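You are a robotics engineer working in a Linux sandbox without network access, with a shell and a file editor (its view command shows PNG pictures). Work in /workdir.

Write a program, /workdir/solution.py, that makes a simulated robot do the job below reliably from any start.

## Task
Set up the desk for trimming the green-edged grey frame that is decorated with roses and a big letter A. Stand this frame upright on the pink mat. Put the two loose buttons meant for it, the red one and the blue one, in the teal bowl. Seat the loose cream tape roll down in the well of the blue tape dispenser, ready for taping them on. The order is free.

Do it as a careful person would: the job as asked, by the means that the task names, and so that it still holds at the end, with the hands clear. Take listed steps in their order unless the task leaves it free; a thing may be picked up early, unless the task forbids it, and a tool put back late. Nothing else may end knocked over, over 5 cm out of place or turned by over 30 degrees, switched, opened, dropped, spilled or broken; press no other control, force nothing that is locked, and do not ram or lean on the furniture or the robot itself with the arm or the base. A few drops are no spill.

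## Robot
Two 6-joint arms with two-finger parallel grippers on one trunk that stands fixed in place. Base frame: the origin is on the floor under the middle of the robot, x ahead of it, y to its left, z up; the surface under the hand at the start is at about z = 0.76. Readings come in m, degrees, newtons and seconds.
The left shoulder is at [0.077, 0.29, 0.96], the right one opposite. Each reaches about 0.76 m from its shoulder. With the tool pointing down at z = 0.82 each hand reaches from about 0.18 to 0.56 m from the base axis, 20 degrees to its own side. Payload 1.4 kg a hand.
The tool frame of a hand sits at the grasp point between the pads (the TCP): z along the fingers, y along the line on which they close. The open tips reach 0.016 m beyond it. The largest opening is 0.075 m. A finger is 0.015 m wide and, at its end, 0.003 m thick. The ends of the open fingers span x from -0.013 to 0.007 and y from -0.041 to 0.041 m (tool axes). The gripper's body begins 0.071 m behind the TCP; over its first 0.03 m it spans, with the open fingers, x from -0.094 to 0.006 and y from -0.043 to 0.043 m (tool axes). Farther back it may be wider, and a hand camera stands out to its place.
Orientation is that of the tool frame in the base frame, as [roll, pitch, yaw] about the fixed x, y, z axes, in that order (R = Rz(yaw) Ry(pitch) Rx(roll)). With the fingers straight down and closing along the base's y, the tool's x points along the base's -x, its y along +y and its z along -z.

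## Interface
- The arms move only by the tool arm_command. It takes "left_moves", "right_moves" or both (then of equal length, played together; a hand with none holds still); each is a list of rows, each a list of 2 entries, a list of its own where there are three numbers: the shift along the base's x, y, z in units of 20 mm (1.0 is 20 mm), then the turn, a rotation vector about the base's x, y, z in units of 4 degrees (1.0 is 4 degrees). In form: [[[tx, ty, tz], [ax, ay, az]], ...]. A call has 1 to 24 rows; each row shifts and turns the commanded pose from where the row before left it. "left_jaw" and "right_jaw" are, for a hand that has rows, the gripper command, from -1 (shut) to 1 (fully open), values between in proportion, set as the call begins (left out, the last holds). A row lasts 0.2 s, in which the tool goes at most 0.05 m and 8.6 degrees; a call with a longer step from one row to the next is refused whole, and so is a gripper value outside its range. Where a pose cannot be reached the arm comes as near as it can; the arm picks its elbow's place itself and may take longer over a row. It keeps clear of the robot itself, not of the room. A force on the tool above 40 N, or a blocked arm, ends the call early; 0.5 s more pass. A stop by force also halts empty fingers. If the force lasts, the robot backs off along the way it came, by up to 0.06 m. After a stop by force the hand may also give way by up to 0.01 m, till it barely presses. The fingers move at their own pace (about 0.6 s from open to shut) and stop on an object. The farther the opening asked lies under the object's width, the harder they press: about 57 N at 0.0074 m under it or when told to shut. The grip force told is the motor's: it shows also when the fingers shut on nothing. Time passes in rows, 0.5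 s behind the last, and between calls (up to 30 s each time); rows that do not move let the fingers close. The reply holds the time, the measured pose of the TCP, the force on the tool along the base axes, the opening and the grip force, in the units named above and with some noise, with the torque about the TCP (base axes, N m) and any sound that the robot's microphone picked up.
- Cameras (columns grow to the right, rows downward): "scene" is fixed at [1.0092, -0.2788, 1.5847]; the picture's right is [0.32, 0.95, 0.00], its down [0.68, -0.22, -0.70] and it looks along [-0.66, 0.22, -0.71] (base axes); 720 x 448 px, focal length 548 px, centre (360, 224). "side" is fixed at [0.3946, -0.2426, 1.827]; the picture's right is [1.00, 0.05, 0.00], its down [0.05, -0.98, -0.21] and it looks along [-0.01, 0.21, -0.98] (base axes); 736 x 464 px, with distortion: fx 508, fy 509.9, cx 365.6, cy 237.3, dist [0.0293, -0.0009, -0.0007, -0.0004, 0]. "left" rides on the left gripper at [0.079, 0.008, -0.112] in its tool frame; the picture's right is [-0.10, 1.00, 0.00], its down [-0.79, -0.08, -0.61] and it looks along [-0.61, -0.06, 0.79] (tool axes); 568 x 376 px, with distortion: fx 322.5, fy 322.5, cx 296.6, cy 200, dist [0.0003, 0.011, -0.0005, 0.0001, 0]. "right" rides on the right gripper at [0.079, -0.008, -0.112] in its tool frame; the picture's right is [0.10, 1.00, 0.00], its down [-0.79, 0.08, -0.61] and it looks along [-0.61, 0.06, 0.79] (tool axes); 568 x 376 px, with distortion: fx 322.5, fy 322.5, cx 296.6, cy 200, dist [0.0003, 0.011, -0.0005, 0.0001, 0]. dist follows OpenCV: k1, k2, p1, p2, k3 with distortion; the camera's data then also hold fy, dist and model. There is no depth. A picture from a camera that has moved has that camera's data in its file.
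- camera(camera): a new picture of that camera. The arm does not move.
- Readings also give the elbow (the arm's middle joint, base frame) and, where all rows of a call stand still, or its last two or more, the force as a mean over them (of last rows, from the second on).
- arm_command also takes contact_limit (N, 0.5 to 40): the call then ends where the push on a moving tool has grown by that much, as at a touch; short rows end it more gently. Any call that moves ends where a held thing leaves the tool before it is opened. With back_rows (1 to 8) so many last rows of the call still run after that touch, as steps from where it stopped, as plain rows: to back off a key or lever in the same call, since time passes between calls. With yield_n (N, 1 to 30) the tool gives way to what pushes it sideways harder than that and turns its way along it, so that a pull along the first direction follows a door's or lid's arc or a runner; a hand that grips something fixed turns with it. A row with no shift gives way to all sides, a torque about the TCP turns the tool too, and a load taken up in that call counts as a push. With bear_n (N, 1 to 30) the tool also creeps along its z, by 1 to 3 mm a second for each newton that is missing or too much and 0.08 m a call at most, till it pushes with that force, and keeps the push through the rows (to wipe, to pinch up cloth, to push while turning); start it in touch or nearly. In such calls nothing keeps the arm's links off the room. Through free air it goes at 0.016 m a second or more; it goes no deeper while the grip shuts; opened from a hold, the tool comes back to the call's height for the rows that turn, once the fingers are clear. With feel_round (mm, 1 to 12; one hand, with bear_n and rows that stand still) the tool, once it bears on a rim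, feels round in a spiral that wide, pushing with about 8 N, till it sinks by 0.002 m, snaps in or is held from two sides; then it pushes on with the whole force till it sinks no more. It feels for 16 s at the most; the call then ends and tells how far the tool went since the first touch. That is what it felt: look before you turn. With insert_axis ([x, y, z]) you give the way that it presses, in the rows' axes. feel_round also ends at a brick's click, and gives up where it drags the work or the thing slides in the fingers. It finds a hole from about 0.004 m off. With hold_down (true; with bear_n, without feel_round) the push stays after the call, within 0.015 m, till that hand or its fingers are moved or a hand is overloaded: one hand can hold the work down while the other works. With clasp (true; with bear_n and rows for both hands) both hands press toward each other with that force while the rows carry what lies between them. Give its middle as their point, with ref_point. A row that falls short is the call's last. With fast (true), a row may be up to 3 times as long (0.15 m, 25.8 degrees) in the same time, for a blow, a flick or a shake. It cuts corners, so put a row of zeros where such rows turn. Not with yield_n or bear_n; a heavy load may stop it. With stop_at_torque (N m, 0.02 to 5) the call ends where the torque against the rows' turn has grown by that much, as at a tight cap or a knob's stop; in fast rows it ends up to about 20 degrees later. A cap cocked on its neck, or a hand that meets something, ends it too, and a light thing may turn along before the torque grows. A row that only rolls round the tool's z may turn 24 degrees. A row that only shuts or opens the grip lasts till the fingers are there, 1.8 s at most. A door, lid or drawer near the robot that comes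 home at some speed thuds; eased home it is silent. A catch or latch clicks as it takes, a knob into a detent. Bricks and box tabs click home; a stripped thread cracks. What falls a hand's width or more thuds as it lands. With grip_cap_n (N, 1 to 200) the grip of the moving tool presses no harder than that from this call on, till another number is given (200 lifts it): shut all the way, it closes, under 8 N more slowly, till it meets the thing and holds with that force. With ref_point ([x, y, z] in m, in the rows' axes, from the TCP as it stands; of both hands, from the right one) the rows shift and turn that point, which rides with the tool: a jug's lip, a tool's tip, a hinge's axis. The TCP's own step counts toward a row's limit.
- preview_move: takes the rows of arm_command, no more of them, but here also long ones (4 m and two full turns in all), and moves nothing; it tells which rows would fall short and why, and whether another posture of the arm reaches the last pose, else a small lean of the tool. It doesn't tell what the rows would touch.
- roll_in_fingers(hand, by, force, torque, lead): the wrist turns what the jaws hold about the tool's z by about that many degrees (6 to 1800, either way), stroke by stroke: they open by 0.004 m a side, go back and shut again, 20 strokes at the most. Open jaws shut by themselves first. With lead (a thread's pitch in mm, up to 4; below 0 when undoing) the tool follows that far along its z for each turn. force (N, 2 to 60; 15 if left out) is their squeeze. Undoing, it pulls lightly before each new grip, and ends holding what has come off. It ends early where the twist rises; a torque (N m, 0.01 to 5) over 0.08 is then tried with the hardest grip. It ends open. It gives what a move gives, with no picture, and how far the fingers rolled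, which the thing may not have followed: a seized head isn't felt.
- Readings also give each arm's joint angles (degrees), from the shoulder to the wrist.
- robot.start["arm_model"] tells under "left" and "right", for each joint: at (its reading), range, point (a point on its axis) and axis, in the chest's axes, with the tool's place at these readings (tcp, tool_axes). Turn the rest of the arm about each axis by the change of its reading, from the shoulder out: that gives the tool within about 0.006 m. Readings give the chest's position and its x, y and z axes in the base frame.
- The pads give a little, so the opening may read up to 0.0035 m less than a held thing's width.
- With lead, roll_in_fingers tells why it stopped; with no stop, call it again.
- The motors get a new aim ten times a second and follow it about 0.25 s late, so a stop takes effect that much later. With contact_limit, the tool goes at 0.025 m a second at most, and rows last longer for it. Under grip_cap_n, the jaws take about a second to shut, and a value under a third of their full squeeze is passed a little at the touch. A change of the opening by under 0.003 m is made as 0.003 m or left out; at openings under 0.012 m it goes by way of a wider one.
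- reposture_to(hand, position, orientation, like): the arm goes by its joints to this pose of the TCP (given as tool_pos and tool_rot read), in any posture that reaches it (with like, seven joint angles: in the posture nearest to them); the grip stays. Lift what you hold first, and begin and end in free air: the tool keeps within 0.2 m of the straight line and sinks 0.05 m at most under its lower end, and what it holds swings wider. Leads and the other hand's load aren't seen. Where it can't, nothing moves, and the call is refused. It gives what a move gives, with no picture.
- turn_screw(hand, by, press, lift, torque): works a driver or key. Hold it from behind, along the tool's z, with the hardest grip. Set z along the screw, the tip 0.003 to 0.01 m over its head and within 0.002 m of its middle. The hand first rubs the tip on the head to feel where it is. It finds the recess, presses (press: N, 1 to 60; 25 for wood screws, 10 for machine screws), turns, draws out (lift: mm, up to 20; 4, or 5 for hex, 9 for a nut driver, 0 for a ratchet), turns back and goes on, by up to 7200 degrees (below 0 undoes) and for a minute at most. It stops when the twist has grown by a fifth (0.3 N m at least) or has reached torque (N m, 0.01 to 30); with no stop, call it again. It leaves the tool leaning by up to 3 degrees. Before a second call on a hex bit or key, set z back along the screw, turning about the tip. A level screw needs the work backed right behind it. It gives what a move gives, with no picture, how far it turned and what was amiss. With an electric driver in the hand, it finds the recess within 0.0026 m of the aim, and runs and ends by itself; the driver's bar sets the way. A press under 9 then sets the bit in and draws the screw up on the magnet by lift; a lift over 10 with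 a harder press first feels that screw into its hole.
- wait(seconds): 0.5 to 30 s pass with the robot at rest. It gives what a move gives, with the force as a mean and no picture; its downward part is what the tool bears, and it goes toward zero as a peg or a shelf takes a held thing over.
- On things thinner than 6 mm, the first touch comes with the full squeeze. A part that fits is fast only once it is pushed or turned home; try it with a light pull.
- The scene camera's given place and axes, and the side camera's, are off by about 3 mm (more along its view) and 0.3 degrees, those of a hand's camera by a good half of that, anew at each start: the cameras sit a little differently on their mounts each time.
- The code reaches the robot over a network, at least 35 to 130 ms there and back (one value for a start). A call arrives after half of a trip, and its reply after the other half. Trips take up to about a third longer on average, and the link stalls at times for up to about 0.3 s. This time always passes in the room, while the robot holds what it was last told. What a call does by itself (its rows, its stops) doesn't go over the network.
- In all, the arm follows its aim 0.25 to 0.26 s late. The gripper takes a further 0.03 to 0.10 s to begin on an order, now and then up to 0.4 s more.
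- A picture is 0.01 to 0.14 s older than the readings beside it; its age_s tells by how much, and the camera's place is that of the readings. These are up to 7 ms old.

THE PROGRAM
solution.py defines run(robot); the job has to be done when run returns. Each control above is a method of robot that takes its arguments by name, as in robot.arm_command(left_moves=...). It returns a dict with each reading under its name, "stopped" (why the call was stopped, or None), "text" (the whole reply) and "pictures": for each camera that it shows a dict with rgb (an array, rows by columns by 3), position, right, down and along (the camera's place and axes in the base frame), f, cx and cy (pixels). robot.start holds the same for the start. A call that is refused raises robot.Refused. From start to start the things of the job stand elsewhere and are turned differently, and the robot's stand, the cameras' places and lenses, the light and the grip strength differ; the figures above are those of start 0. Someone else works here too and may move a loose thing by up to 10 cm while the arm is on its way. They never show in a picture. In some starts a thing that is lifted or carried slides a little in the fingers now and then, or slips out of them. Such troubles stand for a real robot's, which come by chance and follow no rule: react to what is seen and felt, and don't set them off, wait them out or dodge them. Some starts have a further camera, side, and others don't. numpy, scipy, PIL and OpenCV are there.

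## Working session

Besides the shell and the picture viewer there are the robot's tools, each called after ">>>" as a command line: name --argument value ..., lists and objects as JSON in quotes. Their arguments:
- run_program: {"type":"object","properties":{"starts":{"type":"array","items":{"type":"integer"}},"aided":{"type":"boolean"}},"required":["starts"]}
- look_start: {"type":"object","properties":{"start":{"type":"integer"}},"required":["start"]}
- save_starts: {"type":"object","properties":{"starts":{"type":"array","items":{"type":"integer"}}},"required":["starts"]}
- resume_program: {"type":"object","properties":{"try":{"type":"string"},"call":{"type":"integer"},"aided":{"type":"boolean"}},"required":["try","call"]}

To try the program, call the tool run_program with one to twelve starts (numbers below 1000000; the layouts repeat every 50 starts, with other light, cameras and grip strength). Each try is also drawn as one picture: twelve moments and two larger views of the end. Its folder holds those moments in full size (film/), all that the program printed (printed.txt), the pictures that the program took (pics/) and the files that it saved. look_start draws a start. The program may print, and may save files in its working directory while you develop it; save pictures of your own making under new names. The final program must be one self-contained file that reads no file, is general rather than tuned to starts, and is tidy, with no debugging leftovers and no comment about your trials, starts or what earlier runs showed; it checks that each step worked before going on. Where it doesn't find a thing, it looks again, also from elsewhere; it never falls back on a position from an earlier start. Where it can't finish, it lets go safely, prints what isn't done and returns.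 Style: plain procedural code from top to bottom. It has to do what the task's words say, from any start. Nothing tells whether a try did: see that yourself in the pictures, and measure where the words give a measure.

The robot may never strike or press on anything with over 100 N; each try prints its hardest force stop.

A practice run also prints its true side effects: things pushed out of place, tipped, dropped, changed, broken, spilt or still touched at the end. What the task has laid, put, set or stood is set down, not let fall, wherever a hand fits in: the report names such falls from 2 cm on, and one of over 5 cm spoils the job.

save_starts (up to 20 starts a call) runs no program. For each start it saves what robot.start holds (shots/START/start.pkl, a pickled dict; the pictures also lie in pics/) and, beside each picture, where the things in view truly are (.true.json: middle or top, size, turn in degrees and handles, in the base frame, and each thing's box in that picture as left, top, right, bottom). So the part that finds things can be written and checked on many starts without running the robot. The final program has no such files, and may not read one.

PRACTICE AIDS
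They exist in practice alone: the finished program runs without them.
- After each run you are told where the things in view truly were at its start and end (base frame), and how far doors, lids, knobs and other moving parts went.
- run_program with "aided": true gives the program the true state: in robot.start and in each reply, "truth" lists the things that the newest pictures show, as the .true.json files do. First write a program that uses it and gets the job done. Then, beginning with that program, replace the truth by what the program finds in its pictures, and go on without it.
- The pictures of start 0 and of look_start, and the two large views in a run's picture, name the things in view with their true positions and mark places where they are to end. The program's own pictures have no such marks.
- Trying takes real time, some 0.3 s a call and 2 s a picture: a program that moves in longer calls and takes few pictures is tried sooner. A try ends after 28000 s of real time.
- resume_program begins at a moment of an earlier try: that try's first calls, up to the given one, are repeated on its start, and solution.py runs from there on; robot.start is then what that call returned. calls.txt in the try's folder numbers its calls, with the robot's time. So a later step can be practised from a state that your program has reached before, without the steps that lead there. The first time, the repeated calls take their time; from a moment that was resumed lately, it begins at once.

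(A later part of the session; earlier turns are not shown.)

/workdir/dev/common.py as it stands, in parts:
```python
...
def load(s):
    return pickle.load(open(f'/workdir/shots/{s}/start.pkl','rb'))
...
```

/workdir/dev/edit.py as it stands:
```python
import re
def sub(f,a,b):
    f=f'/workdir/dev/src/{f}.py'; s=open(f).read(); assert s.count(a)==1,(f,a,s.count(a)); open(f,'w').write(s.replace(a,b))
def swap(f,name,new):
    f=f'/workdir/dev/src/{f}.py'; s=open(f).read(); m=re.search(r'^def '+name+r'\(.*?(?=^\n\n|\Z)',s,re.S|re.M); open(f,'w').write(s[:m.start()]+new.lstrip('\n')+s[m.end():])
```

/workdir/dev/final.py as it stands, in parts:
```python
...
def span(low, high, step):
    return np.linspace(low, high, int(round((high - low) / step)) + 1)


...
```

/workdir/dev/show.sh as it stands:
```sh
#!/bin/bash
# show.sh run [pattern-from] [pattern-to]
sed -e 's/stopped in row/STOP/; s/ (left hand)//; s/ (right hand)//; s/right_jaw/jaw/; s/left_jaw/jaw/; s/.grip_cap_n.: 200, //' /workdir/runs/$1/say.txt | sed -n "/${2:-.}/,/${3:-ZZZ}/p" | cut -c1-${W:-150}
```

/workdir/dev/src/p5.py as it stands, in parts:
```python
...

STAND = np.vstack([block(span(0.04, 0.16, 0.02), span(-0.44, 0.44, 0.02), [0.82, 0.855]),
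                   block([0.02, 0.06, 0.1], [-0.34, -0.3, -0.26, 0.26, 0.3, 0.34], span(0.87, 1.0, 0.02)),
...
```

```bash
cd /workdir/dev; cat src/p3.py; cat t53.py snap.py wrapper.py
```

```text
# ---------------------------------------------------------------- what the things look like

COLOURS = {
    "red": lambda a, b, light: ramp(a, 0.45, 0.7) * ramp(a + b, 0.15, 0.4) * ramp(b, 0.1, -0.02),
    "blue": lambda a, b, light: ramp(b - 0.5 * a, -0.1, 0.2) * ramp(a, 0.35, 0.15),
    "glare": lambda a, b, light: ramp(light, 150, 200) * ramp(b, -0.3, -0.15) * ramp(b, 0.3, 0.15),
    "glossy red": lambda *hue: np.maximum(COLOURS["red"](*hue), 0.6 * COLOURS["glare"](*hue)),
    "glossy blue": lambda *hue: np.maximum(COLOURS["blue"](*hue), 0.6 * COLOURS["glare"](*hue)),
    "teal": lambda a, b, light: ramp(a, 0.12, -0.03) * ramp(b, -0.5, -0.3) * ramp(b + a, 0.05, -0.1) * ramp(light, 15, 35),
    "pink": lambda a, b, light: ramp(a, 0.08, 0.2) * ramp(b, -0.05, 0.04) * ramp(light, 40, 70),
    "pale": lambda a, b, light: ramp(a, 0.22, 0.06) * ramp(b, -0.35, -0.15) * ramp(light, 50, 100),
    "grey": lambda a, b, light: ramp(np.abs(a - 0.1), 0.3, 0.15) * ramp(b, -0.5, -0.3) * ramp(light, 250, 220),
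    "green": lambda a, b, light: ramp(a, 0.35, 0.2) * ramp(b, -0.15, -0.3) * ramp(light, 190, 140),
    "cream": lambda a, b, light: ramp(a, 0.5, 0.3) * ramp(b, -0.7, -0.45) * ramp(b, 0.03, -0.03) * ramp(light, 60, 110),
    "brown": lambda a, b, light: ramp(a, 0.1, 0.3) * ramp(b, -0.05, -0.2) * ramp(light, 130, 80),
    "dark": lambda a, b, light: ramp(light, 90, 45) * ramp(b, -0.9, -0.55),
    "busy": lambda a, b, light: ramp(blur(np.hypot(*np.gradient(np.log(light + 25))), 0.8), 0.05, 0.11),
    "wood": lambda a, b, light: ramp(a, 0.0, 0.1) * ramp(b + 0.7 * a, -0.12, -0.27) * ramp(light, 20, 35),
    "ground": lambda *hue: np.maximum(COLOURS["wood"](*hue), COLOURS["pink"](*hue)),
}


def ring(radius, count, height=0.0):
    angles = (np.arange(count) + 0.5) * 2 * np.pi / count
    return np.stack([radius * np.cos(angles), radius * np.sin(angles), np.full(count, height)], 1)


def spots(colour, weight, points, facing=Z, least=0.1):
    """Points that show a colour (or, with a weight below 0, don't) to an eye that they face."""
    points = np.asarray(points, float)
    return colour, weight / len(points), points, np.broadcast_to(facing, points.shape), least


def edges(points, along, facing, least=-0.15, most=2.0, weight=1.0):
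    """Rows of point, direction, normal, the range of the cosine to the eye in which it shows, and weight."""
    return np.column_stack([points, np.broadcast_to(along, points.shape), np.broadcast_to(unit(facing), points.shape),
                            np.tile([least, most, weight], (len(points), 1))])


def straight(start, end, facing, step=0.005, **options):
    start, end = np.array(start, float), np.array(end, float)
    count = max(1, round(np.linalg.norm(end - start) / step))
    return edges(start + (np.arange(count)[:, None] + 0.5) / count * (end - start), unit(end - start), facing, **options)


def button_model(colour):
    return {"spots": [spots("glossy " + colour, 1, np.vstack([ring(0.004, 3, 0.004), ring(0.008, 7, 0.004)])),
                      spots("glossy " + colour, -1, ring(0.018, 10))],
            "edges": edges(ring(0.011, 16, 0.003), np.cross(Z, ring(1, 16)), Z),
            "body": np.vstack([ring(0.011, 12, 0.004), [0.004 * Z]]), "step": 0.006, "yaws": [0.0]}


def bowl_model():
    wall = [ring(radius, 60, height) for radius, height in
            [(0.012, 0.008), (0.024, 0.009), (0.034, 0.013), (0.043, 0.021), (0.05, 0.032), (0.055, 0.042), (0.058, 0.046)]]
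    return {"spots": [spots("teal", 1, np.vstack([ring(0.02, 6, 0.046), ring(0.042, 14, 0.046)])),
                      spots("teal", -1, ring(0.075, 16, 0.046))],
            "edges": edges(ring(0.0565, 40, 0.046), np.cross(Z, ring(1, 40)), Z),
            "body": np.vstack(wall), "step": 0.012, "yaws": [0.0]}


ROLL_RADIUS, ROLL_WIDTH = 0.0255, 0.019


def roll_model():
    """The origin is on the desk under the roll; its axle runs along x."""
    centre, out, half = ROLL_RADIUS * Z, ring(1, 24)[:, [2, 0, 1]], ROLL_WIDTH / 2
    upper, around = out[out[:, 2] > 0.3], np.cross(X, out)
    marks = [spots("cream", 1, centre + ROLL_RADIUS * upper + x * X, upper) for x in (-0.005, 0.005)]
    marks += [spots("busy", -1, centre + ROLL_RADIUS * upper + x * X, upper, 0.6) for x in (-0.002, 0.002)]
    marks.append(spots("cream", -1, ring(0.042, 10, ROLL_RADIUS)))
    lines = [edges(centre + ROLL_RADIUS * normals + x * X, X, normals, -0.09, 0.09)
             for normals in [ring(1, 36)[:, [2, 0, 1]]] for x in (-0.006, 0, 0.006)]
    for side in (-X, X):
        marks.append(spots("dark", 0.5, centre + 0.008 * out[::4] + half * side, side, 0.25))
        marks.append(spots("dark", 0.15, [centre + 0.014 * side], side, -0.2))
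        lines.append(edges(centre + ROLL_RADIUS * out + half * side, around, out + side))
        lines.append(edges(centre + 0.0125 * out[::2] + half * side, around[::2], side, 0.2))
        lines.append(edges(centre + 0.0025 * out[::2] + 0.0135 * side, X, out[::2], -0.26, 0.26, 0.7))
    body = [centre + radius * out + x * X for x in (-half, half) for radius in (ROLL_RADIUS, 0.018)]
    return {"spots": marks, "edges": np.vstack(lines), "step": 0.008, "yaws": np.arange(0.0, 180, 30),
            "body": np.vstack(body + [centre + ROLL_RADIUS * out, [centre - 0.0165 * X, centre + 0.0165 * X]])}


WALL_TOP, BRINK, SEAT = 0.055, 0.0575, 0.0365


def dispenser_model():
    """The origin is on the desk under the middle of the axle's slots; x points away from the cutter."""
    marks = [spots("pale", 1, block([-0.014, 0.008, 0.018, 0.028], [-0.018, 0.018], [WALL_TOP])),
             spots("pale", 0.6, block([0.036, 0.044], [-0.012, 0, 0.012], [0.049])),
             spots("pale", 0.5, block([-0.057, -0.04], [-0.018, 0.018], [0.047])),
             spots("dark", 0.8, block([-0.014, -0.002, 0.01, 0.02], [-0.005, 0.005], [0.052])),
             spots("cream", 0.4, block([-0.05, -0.04, -0.03], [0.0], [0.0565])),
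             spots("pale", -1, block([-0.05, -0.02, 0.01, 0.04], [-0.048, 0.048], [0.04]))]
    lines = [straight((0.029, -0.011, 0.053), (0.029, 0.011, 0.053), Z),
             straight((-0.023, -0.009, 0.0565), (-0.023, 0.009, 0.0565), Z),
             straight((-0.068, -0.01, 0.056), (-0.068, 0.01, 0.056), Z)]
    for s in (-1, 1):
        lines += [straight((x0, s * 0.012, WALL_TOP), (x1, s * 0.012, WALL_TOP), Z)
                  for x0, x1 in [(-0.016, -0.004), (0.004, 0.026)]]
        lines += [straight((x, s * 0.012, WALL_TOP), (x, s * 0.0175, WALL_TOP), Z, 0.002) for x in (-0.0032, 0.0032)]
        lines += [straight((-0.003, s * 0.0175, WALL_TOP), (0.003, s * 0.0175, WALL_TOP), Z, 0.003),
                  straight((-0.058, s * 0.0095, 0.0565), (-0.025, s * 0.0095, 0.0565), Z, 0.008),
                  straight((-0.016, s * 0.024, 0.054), (0.03, s * 0.024, 0.054), Z + s * Y, 0.008),
                  straight((-0.058, s * 0.0275, 0.002), (0.043, s * 0.0275, 0.002), s * Y, 0.015, least=0.1)]
    body = block(span(-0.068, 0.052, 0.005), span(-0.026, 0.026, 0.0052), [0.01, 0.025, 0.04, WALL_TOP])
    return {"spots": marks, "edges": np.vstack(lines), "body": body, "step": 0.01, "yaws": np.arange(0.0, 360, 20)}


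# The frame's board, in the frame's own axes: x across it, y up its slope, z out of its decorated face.
BOARD = shift([0, -0.047, 0]) @ turn(X, 51.0)
FEET = np.array([(-0.069, -0.047, 0), (0, -0.047, 0), (0.069, -0.047, 0), (-0.029, 0.063, 0), (0.021, 0.063, 0)])


def frame_model():
    """The origin is on the desk under the frame's middle; its strut stands toward y."""
    across, up, face = BOARD[:3, :3].T
    heights = span(0.02, 0.16, 0.028)
    marks = [spots("grey", 1, carry(BOARD, block([-0.047, 0.05], [0.1, 0.12, 0.14], [0.011])), face, 0.2),
             spots("grey", 0.6, carry(BOARD, block(span(-0.04, 0.04, 0.02), [0.155], [0.011])), face, 0.2),
             spots("green", 0.7, carry(BOARD, block([-0.064, 0.064], heights, [0.004])), face, 0.2),
             spots("brown", 0.8, carry(BOARD, block([-0.012, 0.012], [0.05, 0.08, 0.11], [0.012])), face, 0.2),
             spots("ground", -1, carry(BOARD, block([-0.05, 0.05], heights, [0.006])), face, -0.1),
             spots("brown", 1.5, carry(BOARD, block([-0.055, 0, 0.055], heights[1:], [0.0])), -face, 0.15),
             spots("brown", 0.5, [(0, 0.052, 0.02), (0, 0.045, 0.04)], Y, 0.15),
             spots("ground", 1, carry(BOARD, block([-0.09, 0.09], heights[1:], [0.0])), Z, -1)]
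    lines = []
    for left, right, top, depth, least in [(-0.069, 0.068, 0.17, 0.003, -2), (-0.057, 0.062, 0.164, 0.012, 0.1)]:
        corners = carry(BOARD, np.array([(left, 0.01, depth), (left, top, depth), (right, top, depth), (right, 0.01, depth)]))
        lines += [straight(a, b, face, 0.012, least=least) for a, b in zip(corners, corners[1:])]
    lines.append(straight(*carry(BOARD, block([-0.055, 0.06], [-0.001], [0.012])), face, 0.015, least=0.1))
    corners = [(-0.024, 0.044, 0.05), (-0.029, 0.063, 0), (0.021, 0.063, 0), (0.017, 0.044, 0.05)]
    lines += [straight(a, b, Y + 0.3 * Z, 0.008, least=0.0) for a, b in zip(corners, corners[1:])]
    board = [block(span(-0.069, 0.069, 0.01), span(0, 0.172, 0.01), [0.0]),
             block(span(-0.058, 0.058, 0.01), span(0.003, 0.163, 0.01), [0.011]),
             block(span(-0.05, 0.04, 0.01), span(0.015, 0.145, 0.01), [0.025])]
    strut = [(x, 0.063 - 0.035 * t, 0.09 * t) for x in span(-0.029, 0.021, 0.01) for t in span(0, 1, 0.1)]
    return {"spots": marks, "edges": np.vstack(lines), "body": np.vstack([carry(BOARD, np.vstack(board)), strut]),
            "step": 0.018, "yaws": np.arange(0.0, 360, 20)}


def upper_part(model, floor):
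    marks = [(colour, weight, points[points[:, 2] > floor], normals[points[:, 2] > floor], least)
             for colour, weight, points, normals, least in model["spots"] if points[:, 2].max() > floor]
    return dict(model, spots=marks, edges=model["edges"][model["edges"][:, 2] > floor])


SEATED_ROLL = upper_part(roll_model(), WALL_TOP - SEAT + ROLL_RADIUS + 0.001)
MODELS = {"frame": frame_model(), "dispenser": dispenser_model(), "bowl": bowl_model(), "roll": roll_model(),
          "red button": button_model("red"), "blue button": button_model("blue")}


# ---------------------------------------------------------------- finding things

def colour_map(picture, colour):
    if colour not in picture:
        picture[colour] = (255 * COLOURS[colour](*hues(picture["rgb"])) * picture["open"]).astype(np.uint8)
    return picture[colour]


def edge_map(picture, level):
    """Strength and doubled direction of the picture's edges, widened more at each level."""
    if ("edges", level) not in picture:
        image = np.log(blur(picture["rgb"].astype(np.float32), 0.8) + 25)
        image = np.dstack([0.6 * image.mean(-1), image[..., 0] - image[..., 1], image[..., 2] - image[..., 1]])
        down, right = np.gradient(image, axis=(0, 1))
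        xx, yy, xy = (right**2).sum(-1), (down**2).sum(-1), (right * down).sum(-1)
        field = np.dstack([xx - yy, 2 * xy]) / (1.5 * blur(xx + yy, 2) + 0.025**2)[..., None]
        field = blur(field * picture["open"][..., None], 0.7 * 2**level) * [1, 1.35, 2.2, 3.5][level]
        picture["edges", level] = (1000 * field).astype(np.int16)
    return picture["edges", level]


def judge(model, pictures, T, detail=None):
    """How well the model fits the pictures at each of the poses T, and in how many pictures it would show.

    Colours always count; edges count too if detail gives the length (m) to which they are to fit.
    """
    colour, colour_seen, edge, edge_seen = np.zeros((4, len(T)))
    for picture in pictures:
        eye = carry(inverse(T), picture["pose"][None, :3, 3])[:, 0]
        distance = np.linalg.norm(eye, axis=1, keepdims=True)

        def cosine(points, normals):
            return (eye @ normals.T - (points * normals).sum(1)) / distance

        found, shown, due = np.zeros((3, 2, len(T)))
        for name, weight, points, normals, least in model["spots"]:
            pixels, facing = project(picture, carry(T, points)), cosine(points, normals) > least
            found[int(weight < 0)] += weight * (sample(colour_map(picture, name), pixels) * facing).sum(1) / 255
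            shown[int(weight < 0)] += abs(weight) * (sample(picture["open"], pixels) * facing).sum(1)
            due[int(weight < 0)] += abs(weight) * facing.sum(1)
        pro = shown[0] / (due[0] + 1e-6)
        contra = (shown[1] + 1e-6 * pro) / (due[1] + 1e-6)
        colour, colour_seen = colour + (found[0] * contra + found[1] * pro) / (due[0] + 1e-6), colour_seen + pro * contra
        if detail is not None and pro.any():
            points, along, normals, limits = np.split(model["edges"], 4, axis=1)
            pixels = project(picture, carry(T, points))
            dx, dy = np.moveaxis(project(picture, carry(T, points + 0.001 * along)) - pixels, -1, 0)
            length, facing = np.hypot(dx, dy) + 1e-6, cosine(points, normals)
            weight = length * limits[:, 2] * (facing > limits[:, 0]) * (facing < limits[:, 1])
            weight /= weight.sum(1, keepdims=True) + 1e-6
            level = int(np.clip(np.log2(detail * picture["f"] / distance.mean() / 1.2) + 0.5, 0, 3))
            field = sample(edge_map(picture, level), pixels) / 1000
            edge += (weight * (field[..., 0] * (dy**2 - dx**2) - field[..., 1] * 2 * dx * dy) / length**2).sum(1)
            edge_seen += (weight * sample(picture["open"], pixels)).sum(1)
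    return colour / (colour_seen + 0.4) + 1.3 * edge / (edge_seen + 0.4), colour_seen


def refine(model, pictures, T, spread, axes=None):
    """Climb from the pose T to the best fit nearby. spread is a twist in the pose axes, or in the thing's own."""
    axes = T if axes is None else axes
    mean, spread, rest = np.zeros(6), np.asarray(spread, float), inverse(axes) @ T
    scale, size = spread, np.abs(model["body"][:, :2]).max()
    for _ in range(8):
        twists = mean + scale * rng.normal(size=(80, 6))
        scores = judge(model, pictures, axes @ twist(twists) @ rest, max(scale[:3].max(), 0.5 * size * scale[3:].max()))[0]
        best = twists[np.argsort(-scores + 0.003 * ((twists / (spread + 1e-9)) ** 2).sum(1))[:10]]
        scale = 0.35 * scale + 0.65 * np.sqrt(best.var(0) + 0.5 * (best.mean(0) - mean) ** 2)
        mean = best.mean(0)
    T = axes @ twist(mean) @ rest
    (score,), (views,) = judge(model, pictures, T[None], 0.0015)
    return T, score * (views + 0.4) / (views + 0.15)


def search(model, pictures, around, reach, taken=NOTHING, rest=np.eye(4), keep=3):
    """The likeliest pose, and its score, of a thing that rests within reach of a place, but not on the taken points."""
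    step, yaws = model["step"], model["yaws"]
    tries = block(*[middle + span(-r, r, step) for middle, r in zip(around, reach)], yaws)
    tries = tries[cKDTree(taken[:, :2]).query(tries[:, :2])[0] > 0.009]
    if not len(tries):
        return standing(*around, 0.0), 0.0
    scores = np.concatenate([judge(model, pictures, standing(*tries[i:i + 4000].T) @ rest)[0]
                             for i in range(0, len(tries), 4000)])
    tries = tries[np.argsort(-scores)[:600]]
    tries = tries[np.argsort(-judge(model, pictures, standing(*tries.T) @ rest, 0.5 * step)[0])]
    spread, fits = [0.6 * step, 0.6 * step, 0, 0, 0, 0.2 * (len(yaws) > 1)], []
    while len(tries) and len(fits) < keep:
        fits.append(refine(model, pictures, standing(*tries[0]) @ rest, spread, standing(*tries[0])))
        apart = np.abs(tries - tries[0])
        tries = tries[(np.hypot(apart[:, 0], apart[:, 1]) > 2.2 * step) | (np.abs(apart[:, 2] - 180) < 140)]
    return best_of(fits)


def best_of(fits):
    return max(fits, key=lambda fit: fit[1])


def body(name):
    return carry(things[name], MODELS[name]["body"])


def apart(name, T, other):
    """The farthest that any part of the thing moves between two poses."""
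    return np.abs(carry(T, MODELS[name]["body"]) - carry(other, MODELS[name]["body"])).max()


def without(picture, points):
    """A copy of the picture in which what lies behind these points counts as hidden."""
    copy = {key: picture[key] for key in ("rgb", "pose", "f", "fy", "cx", "cy", "lens")}
    outline = cv2.convexHull(project(picture, points).astype(np.int32))
    copy["open"] = picture["open"] * cv2.erode(cv2.fillConvexPoly(np.ones_like(picture["open"]), outline, 0), disc(7))
    return copy


def disc(size):
    return cv2.getStructuringElement(cv2.MORPH_ELLIPSE, (size, size))


# t53.py RUN out.png idx... : montage of logged pictures
from lib import *
from PIL import Image
run=sys.argv[1]; start,log=pickle.load(open(f'/workdir/runs/{run}/log.pkl','rb'))
ims=[]
for i in map(int,sys.argv[3:]):
    n,kw,r=log[i-1]; im=Image.fromarray(np.asarray(r['pictures'][kw['camera']]['rgb'])); ims.append(im.resize((568,376)))
W=2 if len(ims)<5 else 3; H=(len(ims)+W-1)//W; M=Image.new('RGB',(568*W,376*H))
for k,im in enumerate(ims): M.paste(im,(568*(k%W),376*(k//W)))
M.save('/workdir/tmp/'+sys.argv[2])
"""snap.py RUN CALL : replay RUN with its own source up to CALL and save the program's state"""
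from lib import *
import lib
def snapshot(run,call):
    f=f'/workdir/tmp/snap_{run}_{call}.pkl'
    if not os.path.exists(f):
        g={}; exec(compile(open(f'/workdir/runs/{run}/source.py').read(),'src','exec'),g); plans=[]; pics=[]
        g['note']=lambda tag,*a: plans.append(a[0]) if tag=='plan' else None
        look0=g['look']
        def look(c):
            p=look0(c); pics.append((R.i,{k:v for k,v in p.items() if k in ('rgb','pose','f','fy','cx','cy','lens','open','camera')})); return p
        g['look']=look
        R=Replay(run); R.log=R.log[:call]
        try: g['run'](R)
        except Done as e: assert R.i==call,(R.i,call)
        st={k:v for k,v in g['state'].items() if k!='robot'}
        pickle.dump((st,g['arms'],g['things'],plans[-1] if plans else None,dict(pics[-8:]),R.truth),open(f,'wb'))
    return pickle.load(open(f,'rb'))
def restore(g,run,call):
    st,a,t,plan,pics,truth=snapshot(run,call)
    for k,v in (('state',st),('arms',a),('things',t)): g[k].clear(); g[k].update(v)
    return plan,pics,truth
if __name__=='__main__':
    for a in sys.argv[1:]: run,c=a.split(':'); snapshot(run,int(c)); print('ok',a)
import sys; sys.path.insert(0,'/workdir/dev')
from hooks import dev_run
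def run(robot): dev_run(robot)
```

```bash
cd /workdir/dev; ./show.sh 029_start38 | grep -n -E 'PLAN|refit|setback|STOP|find.*red|UNPL' | head -70; ./show.sh 029_start38 | sed -n '/PLAN red/,+25p' | head -60
```

```text
23:find red button [239.   60.8 762. ] yaw 0 err [-5.  -3.2  0. ] [1.55 0.1 ]
25:PLAN roll right final 6.0 place [ 0.503 -0.005  0.781] skew [15.  0. -0.] q [42. 50. 72. 30. 86. -6.] [33. 38. 95.  5. 84. -4.]
33:refit roll [455.2  48.  785.5] yaw 146 err [-4.8 -2.   0.5] 0.6 [1.03 0.81 1.  ] False
38:refit roll [456.2  48.3 785.5] yaw 146 err [-3.8 -1.7  0.5] 0.8 [1.07 0.78 1.  ] False
53:refit dispenser [497.7  -9.8 788. ] yaw 45 err [-4.3 -2.8  0. ] 0.4 [1.2  0.64 0.24] False
86:PLAN red button right final 7.1 place [ 0.558 -0.235  0.776] skew [  0.   0. -30.] q [59. 40. 97. 39. 92. 94.] [ 4. 59. 59. 59. 93. 98.]
96:refit red button [237.7  61.5 762. ] yaw 0 err [-6.3 -2.5  0. ] [1.98 1.98 1.  ] False
101:refit red button [165.7  74.9 762. ] yaw 0 err [-7.3 -3.1  0. ] [0.51 1.2  0.9 ] True
102:setback
104:PLAN blue button right final 7.1 place [ 0.558 -0.235  0.776] skew [ 0.  0. 15.] q [22. 51. 79. 46. 91. 11.] [  14.   57.   63.   57.   92. -102.]
116:refit blue button [ 440.8 -147.9  762. ] yaw 0 err [-5.2 -3.9  0. ] [2.13 2.13 1.  ] False
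121:refit blue button [ 440.1 -147.7  762. ] yaw 0 err [-5.9 -3.7  0. ] [2.13 2.13 1.  ] False
135:refit bowl [ 560.6 -236.   783. ] yaw 0 err [-3.4 -5.   0. ] [1.85 1.85 1.08] False
147:PLAN frame right final 4.8 place [0.596 0.14  0.762] skew [0. 0. 0.] q [ 35.  47.  81.  20.  28. -11.] [ 36.  46.  91. -29.  88.  47.]
154:refit frame [346.  139.3 829. ] yaw -89 err [-4.  -2.7  0. ] -0.6 [1.46 1.46 2.42] False
159:refit frame [345.7 140.7 829. ] yaw -90 err [-4.3 -1.3  0. ] -2.1 [1.29 1.29 1.55] False
165:  pic#192 r UNPLACED q=0.58 a=260 chi=46 [ -1.3   2.8 -10.5   0.8   0.1  -0.3]
212:refit frame [593.  142.5 831. ] yaw -156 err [-5.  -3.5  1. ] -0.9 [1.32 1.29 2.51] False
236:find red button [168.7  74.4 762. ] yaw 0 err [-4.3 -3.6  0. ] [1.37 0.86 1.88]
238:PLAN red button right final 4.5 place [ 0.558 -0.236  0.776] skew [0. 0. 0.] q [65. 46. 90. 45. 81. 69.] [ 13.  59.  58.  55.  91. -57.]
244:refit red button [170.4  70.2 762. ] yaw 0 err [-2.6 -7.8  0. ] [0.19 0.13 1.  ] False
245:setback
268:find red button [168.7  74.4 762. ] yaw 0 err [-4.3 -3.6  0. ] [1.39 0.87]
270:PLAN red button right final 4.1 place [ 0.558 -0.236  0.776] skew [0. 0. 0.] q [65. 46. 89. 45. 81. 69.] [ 13.  59.  58.  55.  91. -57.]
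276:refit red button [169.6  73.8 762. ] yaw 0 err [-3.4 -4.2  0. ] [0.2  0.14 1.  ] False
277:setback
300:find red button [168.7  74.4 762. ] yaw 0 err [-4.3 -3.6  0. ] [1.38 0.86]
302:PLAN red button left STOPOVER 4.5 place [0.265 0.08  0.76 ] skew [0. 0. 0.] q [ 47.  30. 123.  38.  81.  49.] [ 31.  36. 113.  40.  79.  62.]
307:refit red button [173.2  68.  762. ] yaw 0 err [  0.2 -10.    0. ] [ 0.2  -0.53  1.  ] False
308:setback
331:find red button [170.1  74.2 762. ] yaw 0 err [-2.9 -3.8  0. ] [1.36 0.83]
333:PLAN red button right final 5.0 place [ 0.558 -0.236  0.776] skew [  0.   0. -15.] q [56. 54. 88. 48. 58. 71.] [ 3. 59. 60. 57. 88. 97.]
339:refit red button [166.6  75.1 762. ] yaw 0 err [-6.4 -2.9  0. ] [2.01 2.01 1.  ] False
344:refit red button [164.5  77.9 762. ] yaw 0 err [-8.5 -0.1  0. ] [1.91 1.91 1.  ] False
353:refit red button [164.1  78.4 762. ] yaw 0 err [-8.9  0.4  0. ] [1.85 1.85 1.  ] False
360:setback
383:find red button [167.2  72.4 762. ] yaw 0 err [-3.8 -4.6  0. ] [1.38 0.85 1.93]
385:PLAN red button right final 5.4 place [ 0.558 -0.236  0.776] skew [0. 0. 0.] q [65. 46. 90. 45. 81. 69.] [ 13.  59.  58.  54.  91. -57.]
391:refit red button [165.5  72.9 762. ] yaw 0 err [-5.5 -4.1  0. ] [0.08 0.17 1.  ] False
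392:setback
415:find red button [167.1  72.4 762. ] yaw 0 err [-3.9 -4.6  0. ] [1.38 0.83]
417:PLAN red button right final 5.0 place [ 0.558 -0.236  0.776] skew [0. 0. 0.] q [65. 46. 90. 45. 81. 69.] [ 13.  54.  67.  51.  89. -87.]
423:refit red button [172.4  71.3 762. ] yaw 0 err [ 1.4 -5.7  0. ] [0.16 0.21 1.  ] False
424:setback
447:find red button [167.2  72.4 762. ] yaw 0 err [-3.8 -4.6  0. ] [1.37 0.85]
449:PLAN red button right final 5.4 place [ 0.558 -0.236  0.776] skew [0. 0. 0.] q [65. 46. 91. 45. 81. 69.] [ 13.  59.  58.  55.  91. -57.]
455:refit red button [160.9  67.7 762. ] yaw 0 err [-10.1  -9.3   0. ] [ 0.08 -0.62  1.  ] False
456:setback
479:find red button [167.1  72.4 762. ] yaw 0 err [-3.9 -4.6  0. ] [1.39 0.85]
481:PLAN red button right final 5.0 place [ 0.558 -0.236  0.776] skew [0. 0. 0.] q [61. 53. 82. 53. 71. 63.] [ 17.  54.  70.  51. 100. -99.]
487:refit red button [165.3  73.3 762. ] yaw 0 err [-5.7 -3.7  0. ] [1.78 1.78 1.  ] False
492:refit red button [164.8  73.6 762. ] yaw 0 err [-6.2 -3.4  0. ] [1.61 1.61 1.  ] False
499:setback
501:PLAN red button right final 4.3 place [ 0.558 -0.236  0.776] skew [0. 0. 0.] q [66. 46. 90. 45. 81. 69.] [ 5. 62. 54. 56. 92. 54.]
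506:refit red button [177.   77.1 762. ] yaw 0 err [6.  0.1 0. ] [0.27 0.09 1.  ] False
507:setback
530:find red button [167.2  72.4 762. ] yaw 0 err [-3.8 -4.6  0. ] [1.37 0.85]
532:PLAN red button right STOPOVER 4.3 place [0.265 0.08  0.76 ] skew [0. 0. 0.] q [65. 46. 90. 45. 81. 69.] [55. 59. 66. 59. 82. 59.]
538:refit red button [175.1  74.1 762. ] yaw 0 err [ 4.1 -2.9  0. ] [ 0.16 -0.7   1.  ] False
539:setback
562:find red button [167.2  72.4 762. ] yaw 0 err [-3.8 -4.6  0. ] [1.38 0.85]
564:PLAN red button right final 4.9 place [ 0.559 -0.236  0.776] skew [0. 0. 0.] q [61. 53. 82. 53. 71. 63.] [ 1. 59. 60. 57. 84. 95.]
570:refit red button [165.6  73.3 762. ] yaw 0 err [-5.4 -3.7  0. ] [1.76 1.76 1.  ] False
575:refit red button [165.5  73.2 762. ] yaw 0 err [-5.5 -3.8  0. ] [1.62 1.62 1.  ] False
581:setback
583:PLAN red button left STOPOVER 4.2 place [0.265 0.08  0.76 ] skew [0. 0. 0.] q [ 48.  30. 123.  38.  81.  49.] [ 31.  36. 112.  41.  79.  62.]
589:refit red button [175.   81.8 762. ] yaw 0 err [4.  4.8 0. ] [ 0.19 -0.49  1.  ] False
590:setback
613:find red button [167.2  72.4 762. ] yaw 0 err [-3.8 -4.6  0. ] [1.37 0.83]
615:PLAN red button right final 5.4 place [ 0.558 -0.236  0.776] skew [0. 0. 0.] q [65. 46. 91. 45. 81. 69.] [ 13.  59.  59.  54.  91. -57.]
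PLAN red button right final 7.1 place [ 0.558 -0.235  0.776] skew [  0.   0. -30.] q [59. 40. 97. 39. 92. 94.] [ 4. 59. 59. 59. 93. 98.]
  #85 t=132.1 r n=1 {'jaw': 0.06666666666666665} [0.4766, -0.02, 0.891] F [4.0, 3.3, -0.7] gap 0.0403 0.0  
  #88 t=134.4 r n=5  [0.4754, -0.0001, 0.915] F [1.7, 0.7, -2.0] gap 0.0403 0.1  
  #91 t=139.4 r n=21  [0.2946, 0.0825, 0.9367] F [-0.7, -1.7, 1.0] gap 0.0403 0.1  
  #94 t=141.3 r n=5  [0.2807, 0.0838, 0.9055] F [0.8, 0.0, 2.3] gap 0.0403 0.1  
  #97 t=143.1 r n=5  [0.2643, 0.0826, 0.8761] F [0.2, -0.8, 1.7] gap 0.0403 0.0  
  #100 t=145.0 r n=5  [0.2497, 0.0786, 0.8458] F [0.6, -1.3, 1.0] gap 0.0403 0.0  
  #103 t=146.6 r n=4  [0.2437, 0.0782, 0.8353] F [0.1, -1.1, 1.4] gap 0.0403 0.0  
  #106 t=147.8 r n=1  [0.2437, 0.0782, 0.8352] F [-0.2, -2.0, 0.2] gap 0.0403 0.0  
  pic#107 r  q=0.33 a=230 chi=15 [ 3.3  5.3  4.  -0.8  0.8 -0.1]
refit red button [237.7  61.5 762. ] yaw 0 err [-6.3 -2.5  0. ] [1.98 1.98 1.  ] False
  #108 t=149.9 r n=6  [0.2408, 0.0786, 0.8154] F [1.4, 0.4, 1.9] gap 0.0403 0.0  
  #109 t=151.9 r n=7  [0.2388, 0.0789, 0.786] F [0.7, 0.5, 1.3] gap 0.0403 0.0  
  #110 t=152.7 r n=1  [0.2387, 0.0789, 0.786] F [0.1, 1.4, 1.9] gap 0.0403 0.1  
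  pic#111 r  q=0.35 a=133 chi=11 [-0.6  1.9  2.9 -0.5  0.4 -0.5]
refit red button [165.7  74.9 762. ] yaw 0 err [-7.3 -3.1  0. ] [0.51 1.2  0.9 ] True
setback
  #112 t=155.5 r n=10  [0.2392, 0.0769, 0.8399] F [-0.2, -0.3, -1.7] gap 0.0403 0.1  
PLAN blue button right final 7.1 place [ 0.558 -0.235  0.776] skew [ 0.  0. 15.] q [22. 51. 79. 46. 91. 11.] [  14.   57.   63.   57.   92. -102.]
  #113 t=156.5 r n=1 {'jaw': 0.06666666666666665} [0.2393, 0.077, 0.84] F [-0.5, -0.3, -2.1] gap 0.0403 0.2  
  #116 t=158.8 r n=5  [0.263, 0.0623, 0.8387] F [-1.9, -2.6, 0.4] gap 0.0403 0.0  
  #119 t=160.7 r n=5  [0.2847, 0.0454, 0.831] F [-2.2, -4.0, -0.5] gap 0.0403 0.0  
  #122 t=162.3 r n=4  [0.3058, 0.0283, 0.8287] F [-3.2, -2.6, 0.2] gap 0.0403 0.0  
  #125 t=164.2 r n=5  [0.3312, 0.0093, 0.8285] F [-2.9, -2.7, -0.5] gap 0.0403 0.1  
  #128 t=165.8 r n=4  [0.3482, -0.0083, 0.828] F [-3.5, -3.7, 0.4] gap 0.0403 0.0  
  #131 t=167.7 r n=5  [0.3726, -0.0301, 0.8275] F [-3.4, -3.0, 0.3] gap 0.0403 0.1  
PLAN red button right final 4.5 place [ 0.558 -0.236  0.776] skew [0. 0. 0.] q [65. 46. 90. 45. 81. 69.] [ 13.  59.  58.  55.  91. -57.]
  #277 t=347.9 r n=1 {'jaw': 0.06666666666666665} [0.2327, -0.5045, 1.1295] F [-0.1, 1.3, -4.1] gap 0.0395 0.1  
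  #278 t=353.3 r n=24  [0.2836, 0.0412, 0.8803] F [-4.8, -6.7, -0.8] gap 0.0395 0.1  
  #279 t=355.0 r n=6  [0.1837, 0.0943, 0.8322] F [0.8, 0.1, 1.3] gap 0.0395 0.1  
  #282 t=356.2 r n=1  [0.1836, 0.0942, 0.8321] F [0.4, -1.4, 1.1] gap 0.0395 0.0  
  pic#283 r  q=0.67 a=258 chi=12 [-0.3  0.2 -0.3  0.3 -1.2 -0.2]
refit red button [170.4  70.2 762. ] yaw 0 err [-2.6 -7.8  0. ] [0.19 0.13 1.  ] False
setback
  #284 t=359.0 r n=10  [0.1964, 0.0903, 0.8844] F [0.0, 0.2, -2.4] gap 0.0395 0.1  
  #285 t=364.2 r n=23  [0.2326, -0.5034, 1.1305] F [2.3, -0.6, 1.3] gap 0.0395 0.1  
  #286 t=368.4 l n=18  [0.3743, 0.3005, 1.1162] F [1.4, 2.0, 0.9] gap 0.0749 0.1  
  pic#287 l  q=0.79 a=2305 chi=4 [-3.1  0.  -1.   0.   0.1  0.2]
  #288 t=374.4 l n=24  [0.3102, 0.0849, 1.0695] F [-4.2, 5.3, -5.4] gap 0.0749 0.0  
  pic#289 l  q=0.68 a=2057 chi=1 [-0.8  0.6 -1.1  0.1 -0.1  0.2]
  #290 t=379.6 l n=21  [0.3038, 0.265, 1.1109] F [1.1, -1.1, 3.6] gap 0.0749 0.1  
  pic#291 l  q=0.69 a=1977 chi=13 [ 4.3 -1.4  2.6 -0.5  0.2 -0.4]
  #292 t=385.6 l n=24  [0.2421, 0.4872, 1.1243] F [-0.5, -1.8, -4.6] gap 0.0749 0.1  
  #293 t=387.0 l n=4  [0.2314, 0.5039, 1.1283] F [-1.1, -2.0, -2.0] gap 0.0749 0.1  
  #294 t=391.1 r n=18  [0.3738, -0.2999, 1.1201] F [-0.3, -1.8, 1.5] gap 0.0395 0.1  
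  pic#295 r  q=0.86 a=2238 chi=1 [ 0.4 -1.1  0.1  0.3 -0.  -0.1]
  #296 t=397.1 r n=24  [0.3106, -0.0854, 1.0702] F [-1.8, -2.7, -1.7] gap 0.0395 0.0  
  pic#297 r  q=0.75 a=2258 chi=4 [-1.  -1.9  1.7  0.3 -0.   0. ]
  #298 t=402.4 r n=21  [0.3048, -0.2651, 1.1106] F [0.3, 2.1, 3.2] gap 0.0395 0.0  
  pic#299 r  q=0.67 a=1869 chi=5 [-0.1 -0.8  0.9  0.4 -0.3  0.3]
  #300 t=408.4 r n=24  [0.2445, -0.4872, 1.1247] F [-2.0, 2.6, -5.2] gap 0.0395 0.0  
  #301 t=409.7 r n=4  [0.2338, -0.5041, 1.1288] F [-1.2, 3.2, -5.3] gap 0.0395 0.0  
PLAN red button right final 4.1 place [ 0.558 -0.236  0.776] skew [0. 0. 0.] q [65. 46. 89. 45. 81. 69.] [ 13.  59.  58.  55.  91. -57.]
  #304 t=422.0 r n=1 {'jaw': 0.06666666666666665} [0.2337, -0.5043, 1.1292] F [-0.5, 0.7, -2.5] gap 0.0395 0.1  
  #305 t=427.4 r n=24  [0.2841, 0.0408, 0.8789] F [1.3, 0.4, 1.6] gap 0.0395 0.1  
  #306 t=429.2 r n=6  [0.1844, 0.0942, 0.832] F [1.3, 0.9, 1.2] gap 0.0395 0.0  
  #309 t=430.4 r n=1  [0.1843, 0.0941, 0.8319] F [0.5, 0.3, 2.0] gap 0.0395 0.0  
  pic#310 r  q=0.67 a=261 chi=10 [-1.1  0.7 -1.1  0.2 -1.3 -0.2]
refit red button [169.6  73.8 762. ] yaw 0 err [-3.4 -4.2  0. ] [0.2  0.14 1.  ] False
setback
```

```bash
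cd /workdir/dev; ./show.sh 029_start38 | sed -n '333,361p' | cut -c1-200; python3 t53.py 029_start38 b38.png 111 283 284 2>&1 | tail -1; python3 - <<'E'
import pickle
s,log=pickle.load(open('/workdir/runs/029_start38/log.pkl','rb'))
print([(i+1,kw.get('camera')) for i,(n,kw,r) in enumerate(log) if n=='camera' and 275<i<400])
E
```

```text
PLAN red button right final 5.0 place [ 0.558 -0.236  0.776] skew [  0.   0. -15.] q [56. 54. 88. 48. 58. 71.] [ 3. 59. 60. 57. 88. 97.]
  #357 t=568.1 r n=1 {'jaw': 0.06666666666666665} [0.2325, -0.5038, 1.1292] F [-0.7, 1.6, -1.9] gap 0.0395 0.0  
  #358 t=573.4 r n=24  [0.2817, 0.0379, 0.853] F [-1.3, -1.4, 1.0] gap 0.0395 0.0  
  #359 t=575.0 r n=5  [0.2063, 0.079, 0.8149] F [-1.9, -2.6, 1.1] gap 0.0395 0.1  
  #362 t=576.2 r n=1  [0.2063, 0.0791, 0.8149] F [-0.6, -2.5, 1.6] gap 0.0395 0.1  
  pic#363 r  q=0.51 a=217 chi=8 [ 2.6  2.5  3.8 -0.1 -0.2  0.2]
refit red button [166.6  75.1 762. ] yaw 0 err [-6.4 -2.9  0. ] [2.01 2.01 1.  ] False
  #364 t=578.2 r n=6  [0.1861, 0.0823, 0.8021] F [3.4, 2.9, -1.4] gap 0.0395 0.1  
  #365 t=579.2 r n=8  [0.186, 0.0823, 0.8021] F [4.6, 3.6, -1.7] gap 0.0395 0.1  
  #366 t=580.0 r n=1  [0.186, 0.0823, 0.8022] F [3.4, 3.2, -1.4] gap 0.0395 0.1  
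  pic#367 r  q=0.54 a=165 chi=18 [-6.3  3.  -1.7  0.6 -0.8 -0. ]
refit red button [164.5  77.9 762. ] yaw 0 err [-8.5 -0.1  0. ] [1.91 1.91 1.  ] False
  #368 t=581.2 r n=6  [0.1859, 0.0823, 0.8022] F [3.7, 2.8, -2.1] gap 0.0395 0.0  
  #369 t=582.2 r n=6  [0.1859, 0.0823, 0.8022] F [4.2, 3.1, -1.8] gap 0.0395 0.0  
  #370 t=583.2 r n=6  [0.1858, 0.0823, 0.8023] F [3.5, 2.9, -2.0] gap 0.0395 0.1  
down 31.0 [  3.6  -0.8 -35.7]
  #371 t=584.5 r n=4  [0.1858, 0.0824, 0.8023] F [2.9, 2.6, -1.2] gap 0.0395 0.1  
  #372 t=585.5 r n=8  [0.1857, 0.0824, 0.8023] F [3.0, 2.9, -1.1] gap 0.0395 0.0  
  #373 t=586.3 r n=1  [0.1857, 0.0824, 0.8024] F [3.3, 2.8, -1.8] gap 0.0395 0.1  
  pic#374 r  q=0.53 a=163 chi=5 [-4.1  1.5 -1.8  0.3 -0.8 -0.1]
refit red button [164.1  78.4 762. ] yaw 0 err [-8.9  0.4  0. ] [1.85 1.85 1.  ] False
  #375 t=587.3 r n=6  [0.1857, 0.0824, 0.8024] F [3.7, 2.6, -1.1] gap 0.0395 0.1  
  #376 t=588.3 r n=6  [0.1856, 0.0824, 0.8024] F [3.2, 2.9, -2.1] gap 0.0395 0.1  
  #377 t=589.2 r n=6  [0.1856, 0.0824, 0.8024] F [3.7, 1.5, -0.8] gap 0.0395 0.0  
down 31.3 [  4.5  -0.4 -35.4]
  #378 t=591.4 r n=8  [0.2166, 0.0798, 0.8315] F [-3.9, -3.5, 0.8] gap 0.0395 0.1  
  #379 t=594.6 r n=13  [0.1701, 0.0732, 0.777] F [0.7, 1.4, 0.8] gap 0.0395 0.1  
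setback
  #380 t=597.2 r n=10  [0.1996, 0.0635, 0.8163] F [3.7, 3.4, -2.1] gap 0.0395 0.0  
KeyError: 'camera'
[(280, 'scene'), (281, 'side'), (283, 'right'), (287, 'left'), (289, 'left'), (291, 'left'), (295, 'right'), (297, 'right'), (299, 'right'), (302, 'scene'), (303, 'side'), (307, 'scene'), (308, 'side'), (310, 'right'), (314, 'left'), (316, 'left'), (318, 'left'), (322, 'right'), (324, 'right'), (326, 'right'), (329, 'scene'), (330, 'side'), (333, 'scene'), (334, 'side'), (336, 'left'), (340, 'left'), (342, 'left'), (344, 'left'), (348, 'right'), (350, 'right'), (352, 'right'), (355, 'scene'), (356, 'side'), (360, 'scene'), (361, 'side'), (363, 'right'), (367, 'right'), (374, 'right'), (383, 'left'), (385, 'left'), (387, 'left'), (391, 'right'), (393, 'right'), (395, 'right'), (398, 'scene'), (399, 'side')]
```

```bash
cd /workdir/dev; python3 t53.py 029_start38 b38.png 283 363 280 281 2>&1 | tail -1
```

```text
(no output)
```

View /workdir/tmp/b38.png

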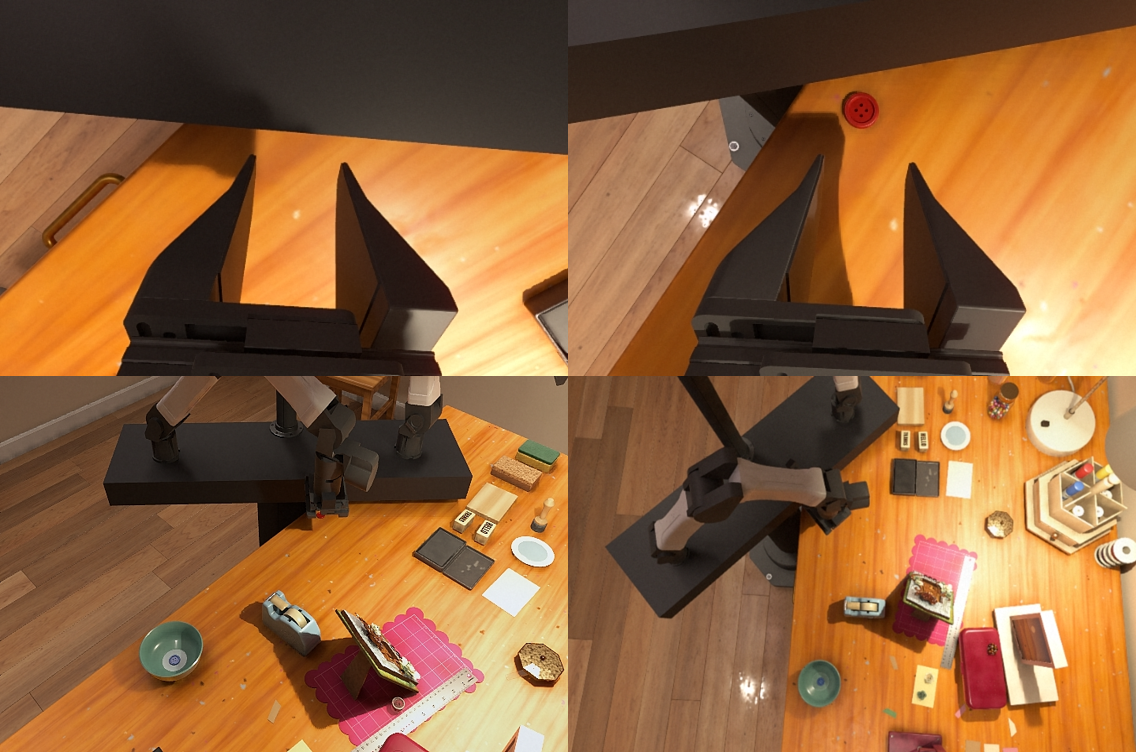

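```bash
cd /workdir/dev; cp -r src src_v7; python3 - <<'E'
from edit import *
sub('p5',"span(-0.44, 0.44, 0.02), [0.82, 0.855]),","span(-0.44, 0.44, 0.02), [0.795, 0.815, 0.835, 0.855]),")
E
sed -e '/^n=0/,$d' t80.py > t81.py; python3 t81.py | cut -c1-150
```

```text
(0.04, 0.0, 0.0, 0.17) (np.float64(-3.5), np.int64(33), [183.0, 80.0, 856.0]) (np.float64(-3.5), np.int64(33), [183.0, 80.0, 856.0])
(0.04, 0.0, 12.0, 0.164) (np.float64(2.7), np.int64(8), [171.0, 54.0, 793.0]) (np.float64(1.8), np.int64(8), [171.0, 37.0, 793.0])
(0.04, 0.0, -12.0, 0.187) (np.float64(-5.3), np.int64(33), [181.0, 80.0, 858.0]) (np.float64(-5.3), np.int64(33), [181.0, 80.0, 858.0])
(0.04, 15.0, 0.0, 0.181) (np.float64(1.6), np.int64(34), [186.0, 110.0, 856.0]) (np.float64(-0.8), np.int64(19), [173.0, 131.0, 839.0])
(0.04, 15.0, -12.0, 0.195) (np.float64(-3.7), np.int64(34), [181.0, 105.0, 858.0]) (np.float64(-3.7), np.int64(34), [181.0, 105.0, 858.0])
(0.04, -15.0, 0.0, 0.18) (np.float64(0.7), np.int64(32), [185.0, 50.0, 856.0]) (np.float64(-1.6), np.int64(18), [172.0, 29.0, 839.0])
(0.04, -15.0, 12.0, 0.172) (np.float64(4.1), np.int64(8), [172.0, 53.0, 793.0]) (np.float64(-1.3), np.int64(8), [168.0, 36.0, 793.0])
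(0.04, -15.0, 24.0, 0.166) (np.float64(4.6), np.int64(8), [172.0, 52.0, 792.0]) (np.float64(-0.7), np.int64(8), [167.0, 35.0, 792.0])
(0.04, -15.0, -12.0, 0.195) (np.float64(-3.7), np.int64(32), [181.0, 55.0, 858.0]) (np.float64(-3.7), np.int64(32), [181.0, 55.0, 858.0])
(0.04, 30.0, 0.0, 0.191) (np.float64(3.4), np.int64(34), [188.0, 110.0, 856.0]) (np.float64(-4.0), np.int64(19), [170.0, 127.0, 839.0])
(0.04, 30.0, -12.0, 0.203) (np.float64(-2.4), np.int64(34), [183.0, 101.0, 858.0]) (np.float64(-7.1), np.int64(19), [169.0, 120.0, 840.0])
(0.04, 90.0, 0.0, 0.20900000000000002) (np.float64(-4.9), np.int64(28), [181.0, 159.0, 856.0]) (np.float64(-12.1), np.int64(25), [158.0, 162.0, 839.0]
(0.04, 90.0, -12.0, 0.20900000000000002) (np.float64(-3.9), np.int64(34), [181.0, 74.0, 858.0]) (np.float64(-11.8), np.int64(25), [158.0, 145.0, 855.0
(0.03, 0.0, 0.0, 0.17) (np.float64(-3.5), np.int64(33), [183.0, 80.0, 856.0]) (np.float64(-3.5), np.int64(33), [183.0, 80.0, 856.0])
(0.03, 0.0, 12.0, 0.164) (np.float64(1.3), np.int64(9), [171.0, 101.0, 793.0]) (np.float64(1.8), np.int64(8), [171.0, 37.0, 793.0])
(0.03, 0.0, -12.0, 0.187) (np.float64(-5.3), np.int64(33), [181.0, 80.0, 858.0]) (np.float64(-5.3), np.int64(33), [181.0, 80.0, 858.0])
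(0.03, 15.0, 0.0, 0.18) (np.float64(0.7), np.int64(34), [185.0, 110.0, 856.0]) (np.float64(-1.6), np.int64(19), [172.0, 131.0, 839.0])
(0.03, 15.0, -12.0, 0.194) (np.float64(-4.6), np.int64(34), [180.0, 105.0, 858.0]) (np.float64(-4.6), np.int64(34), [180.0, 105.0, 858.0])
(0.03, 90.0, 0.0, 0.20600000000000002) (np.float64(-7.9), np.int64(28), [178.0, 158.0, 856.0]) (np.float64(-10.0), np.int64(25), [155.0, 162.0, 839.0]
(0.03, 90.0, -12.0, 0.20500000000000002) (np.float64(-7.6), np.int64(34), [177.0, 74.0, 858.0]) (np.float64(-9.1), np.int64(25), [154.0, 145.0, 855.0]
365 (np.float64(7.4), np.int64(0), [171.0, 65.0, 795.0]) (np.float64(5.2), np.int64(0), [166.0, 48.0, 795.0])
488 (np.float64(12.2), np.int64(0), [172.0, 69.0, 802.0]) (np.float64(10.7), np.int64(0), [171.0, 52.0, 802.0])
496 (np.float64(5.8), np.int64(4), [171.0, 58.0, 789.0]) (np.float64(4.7), np.int64(4), [170.0, 41.0, 789.0])
```

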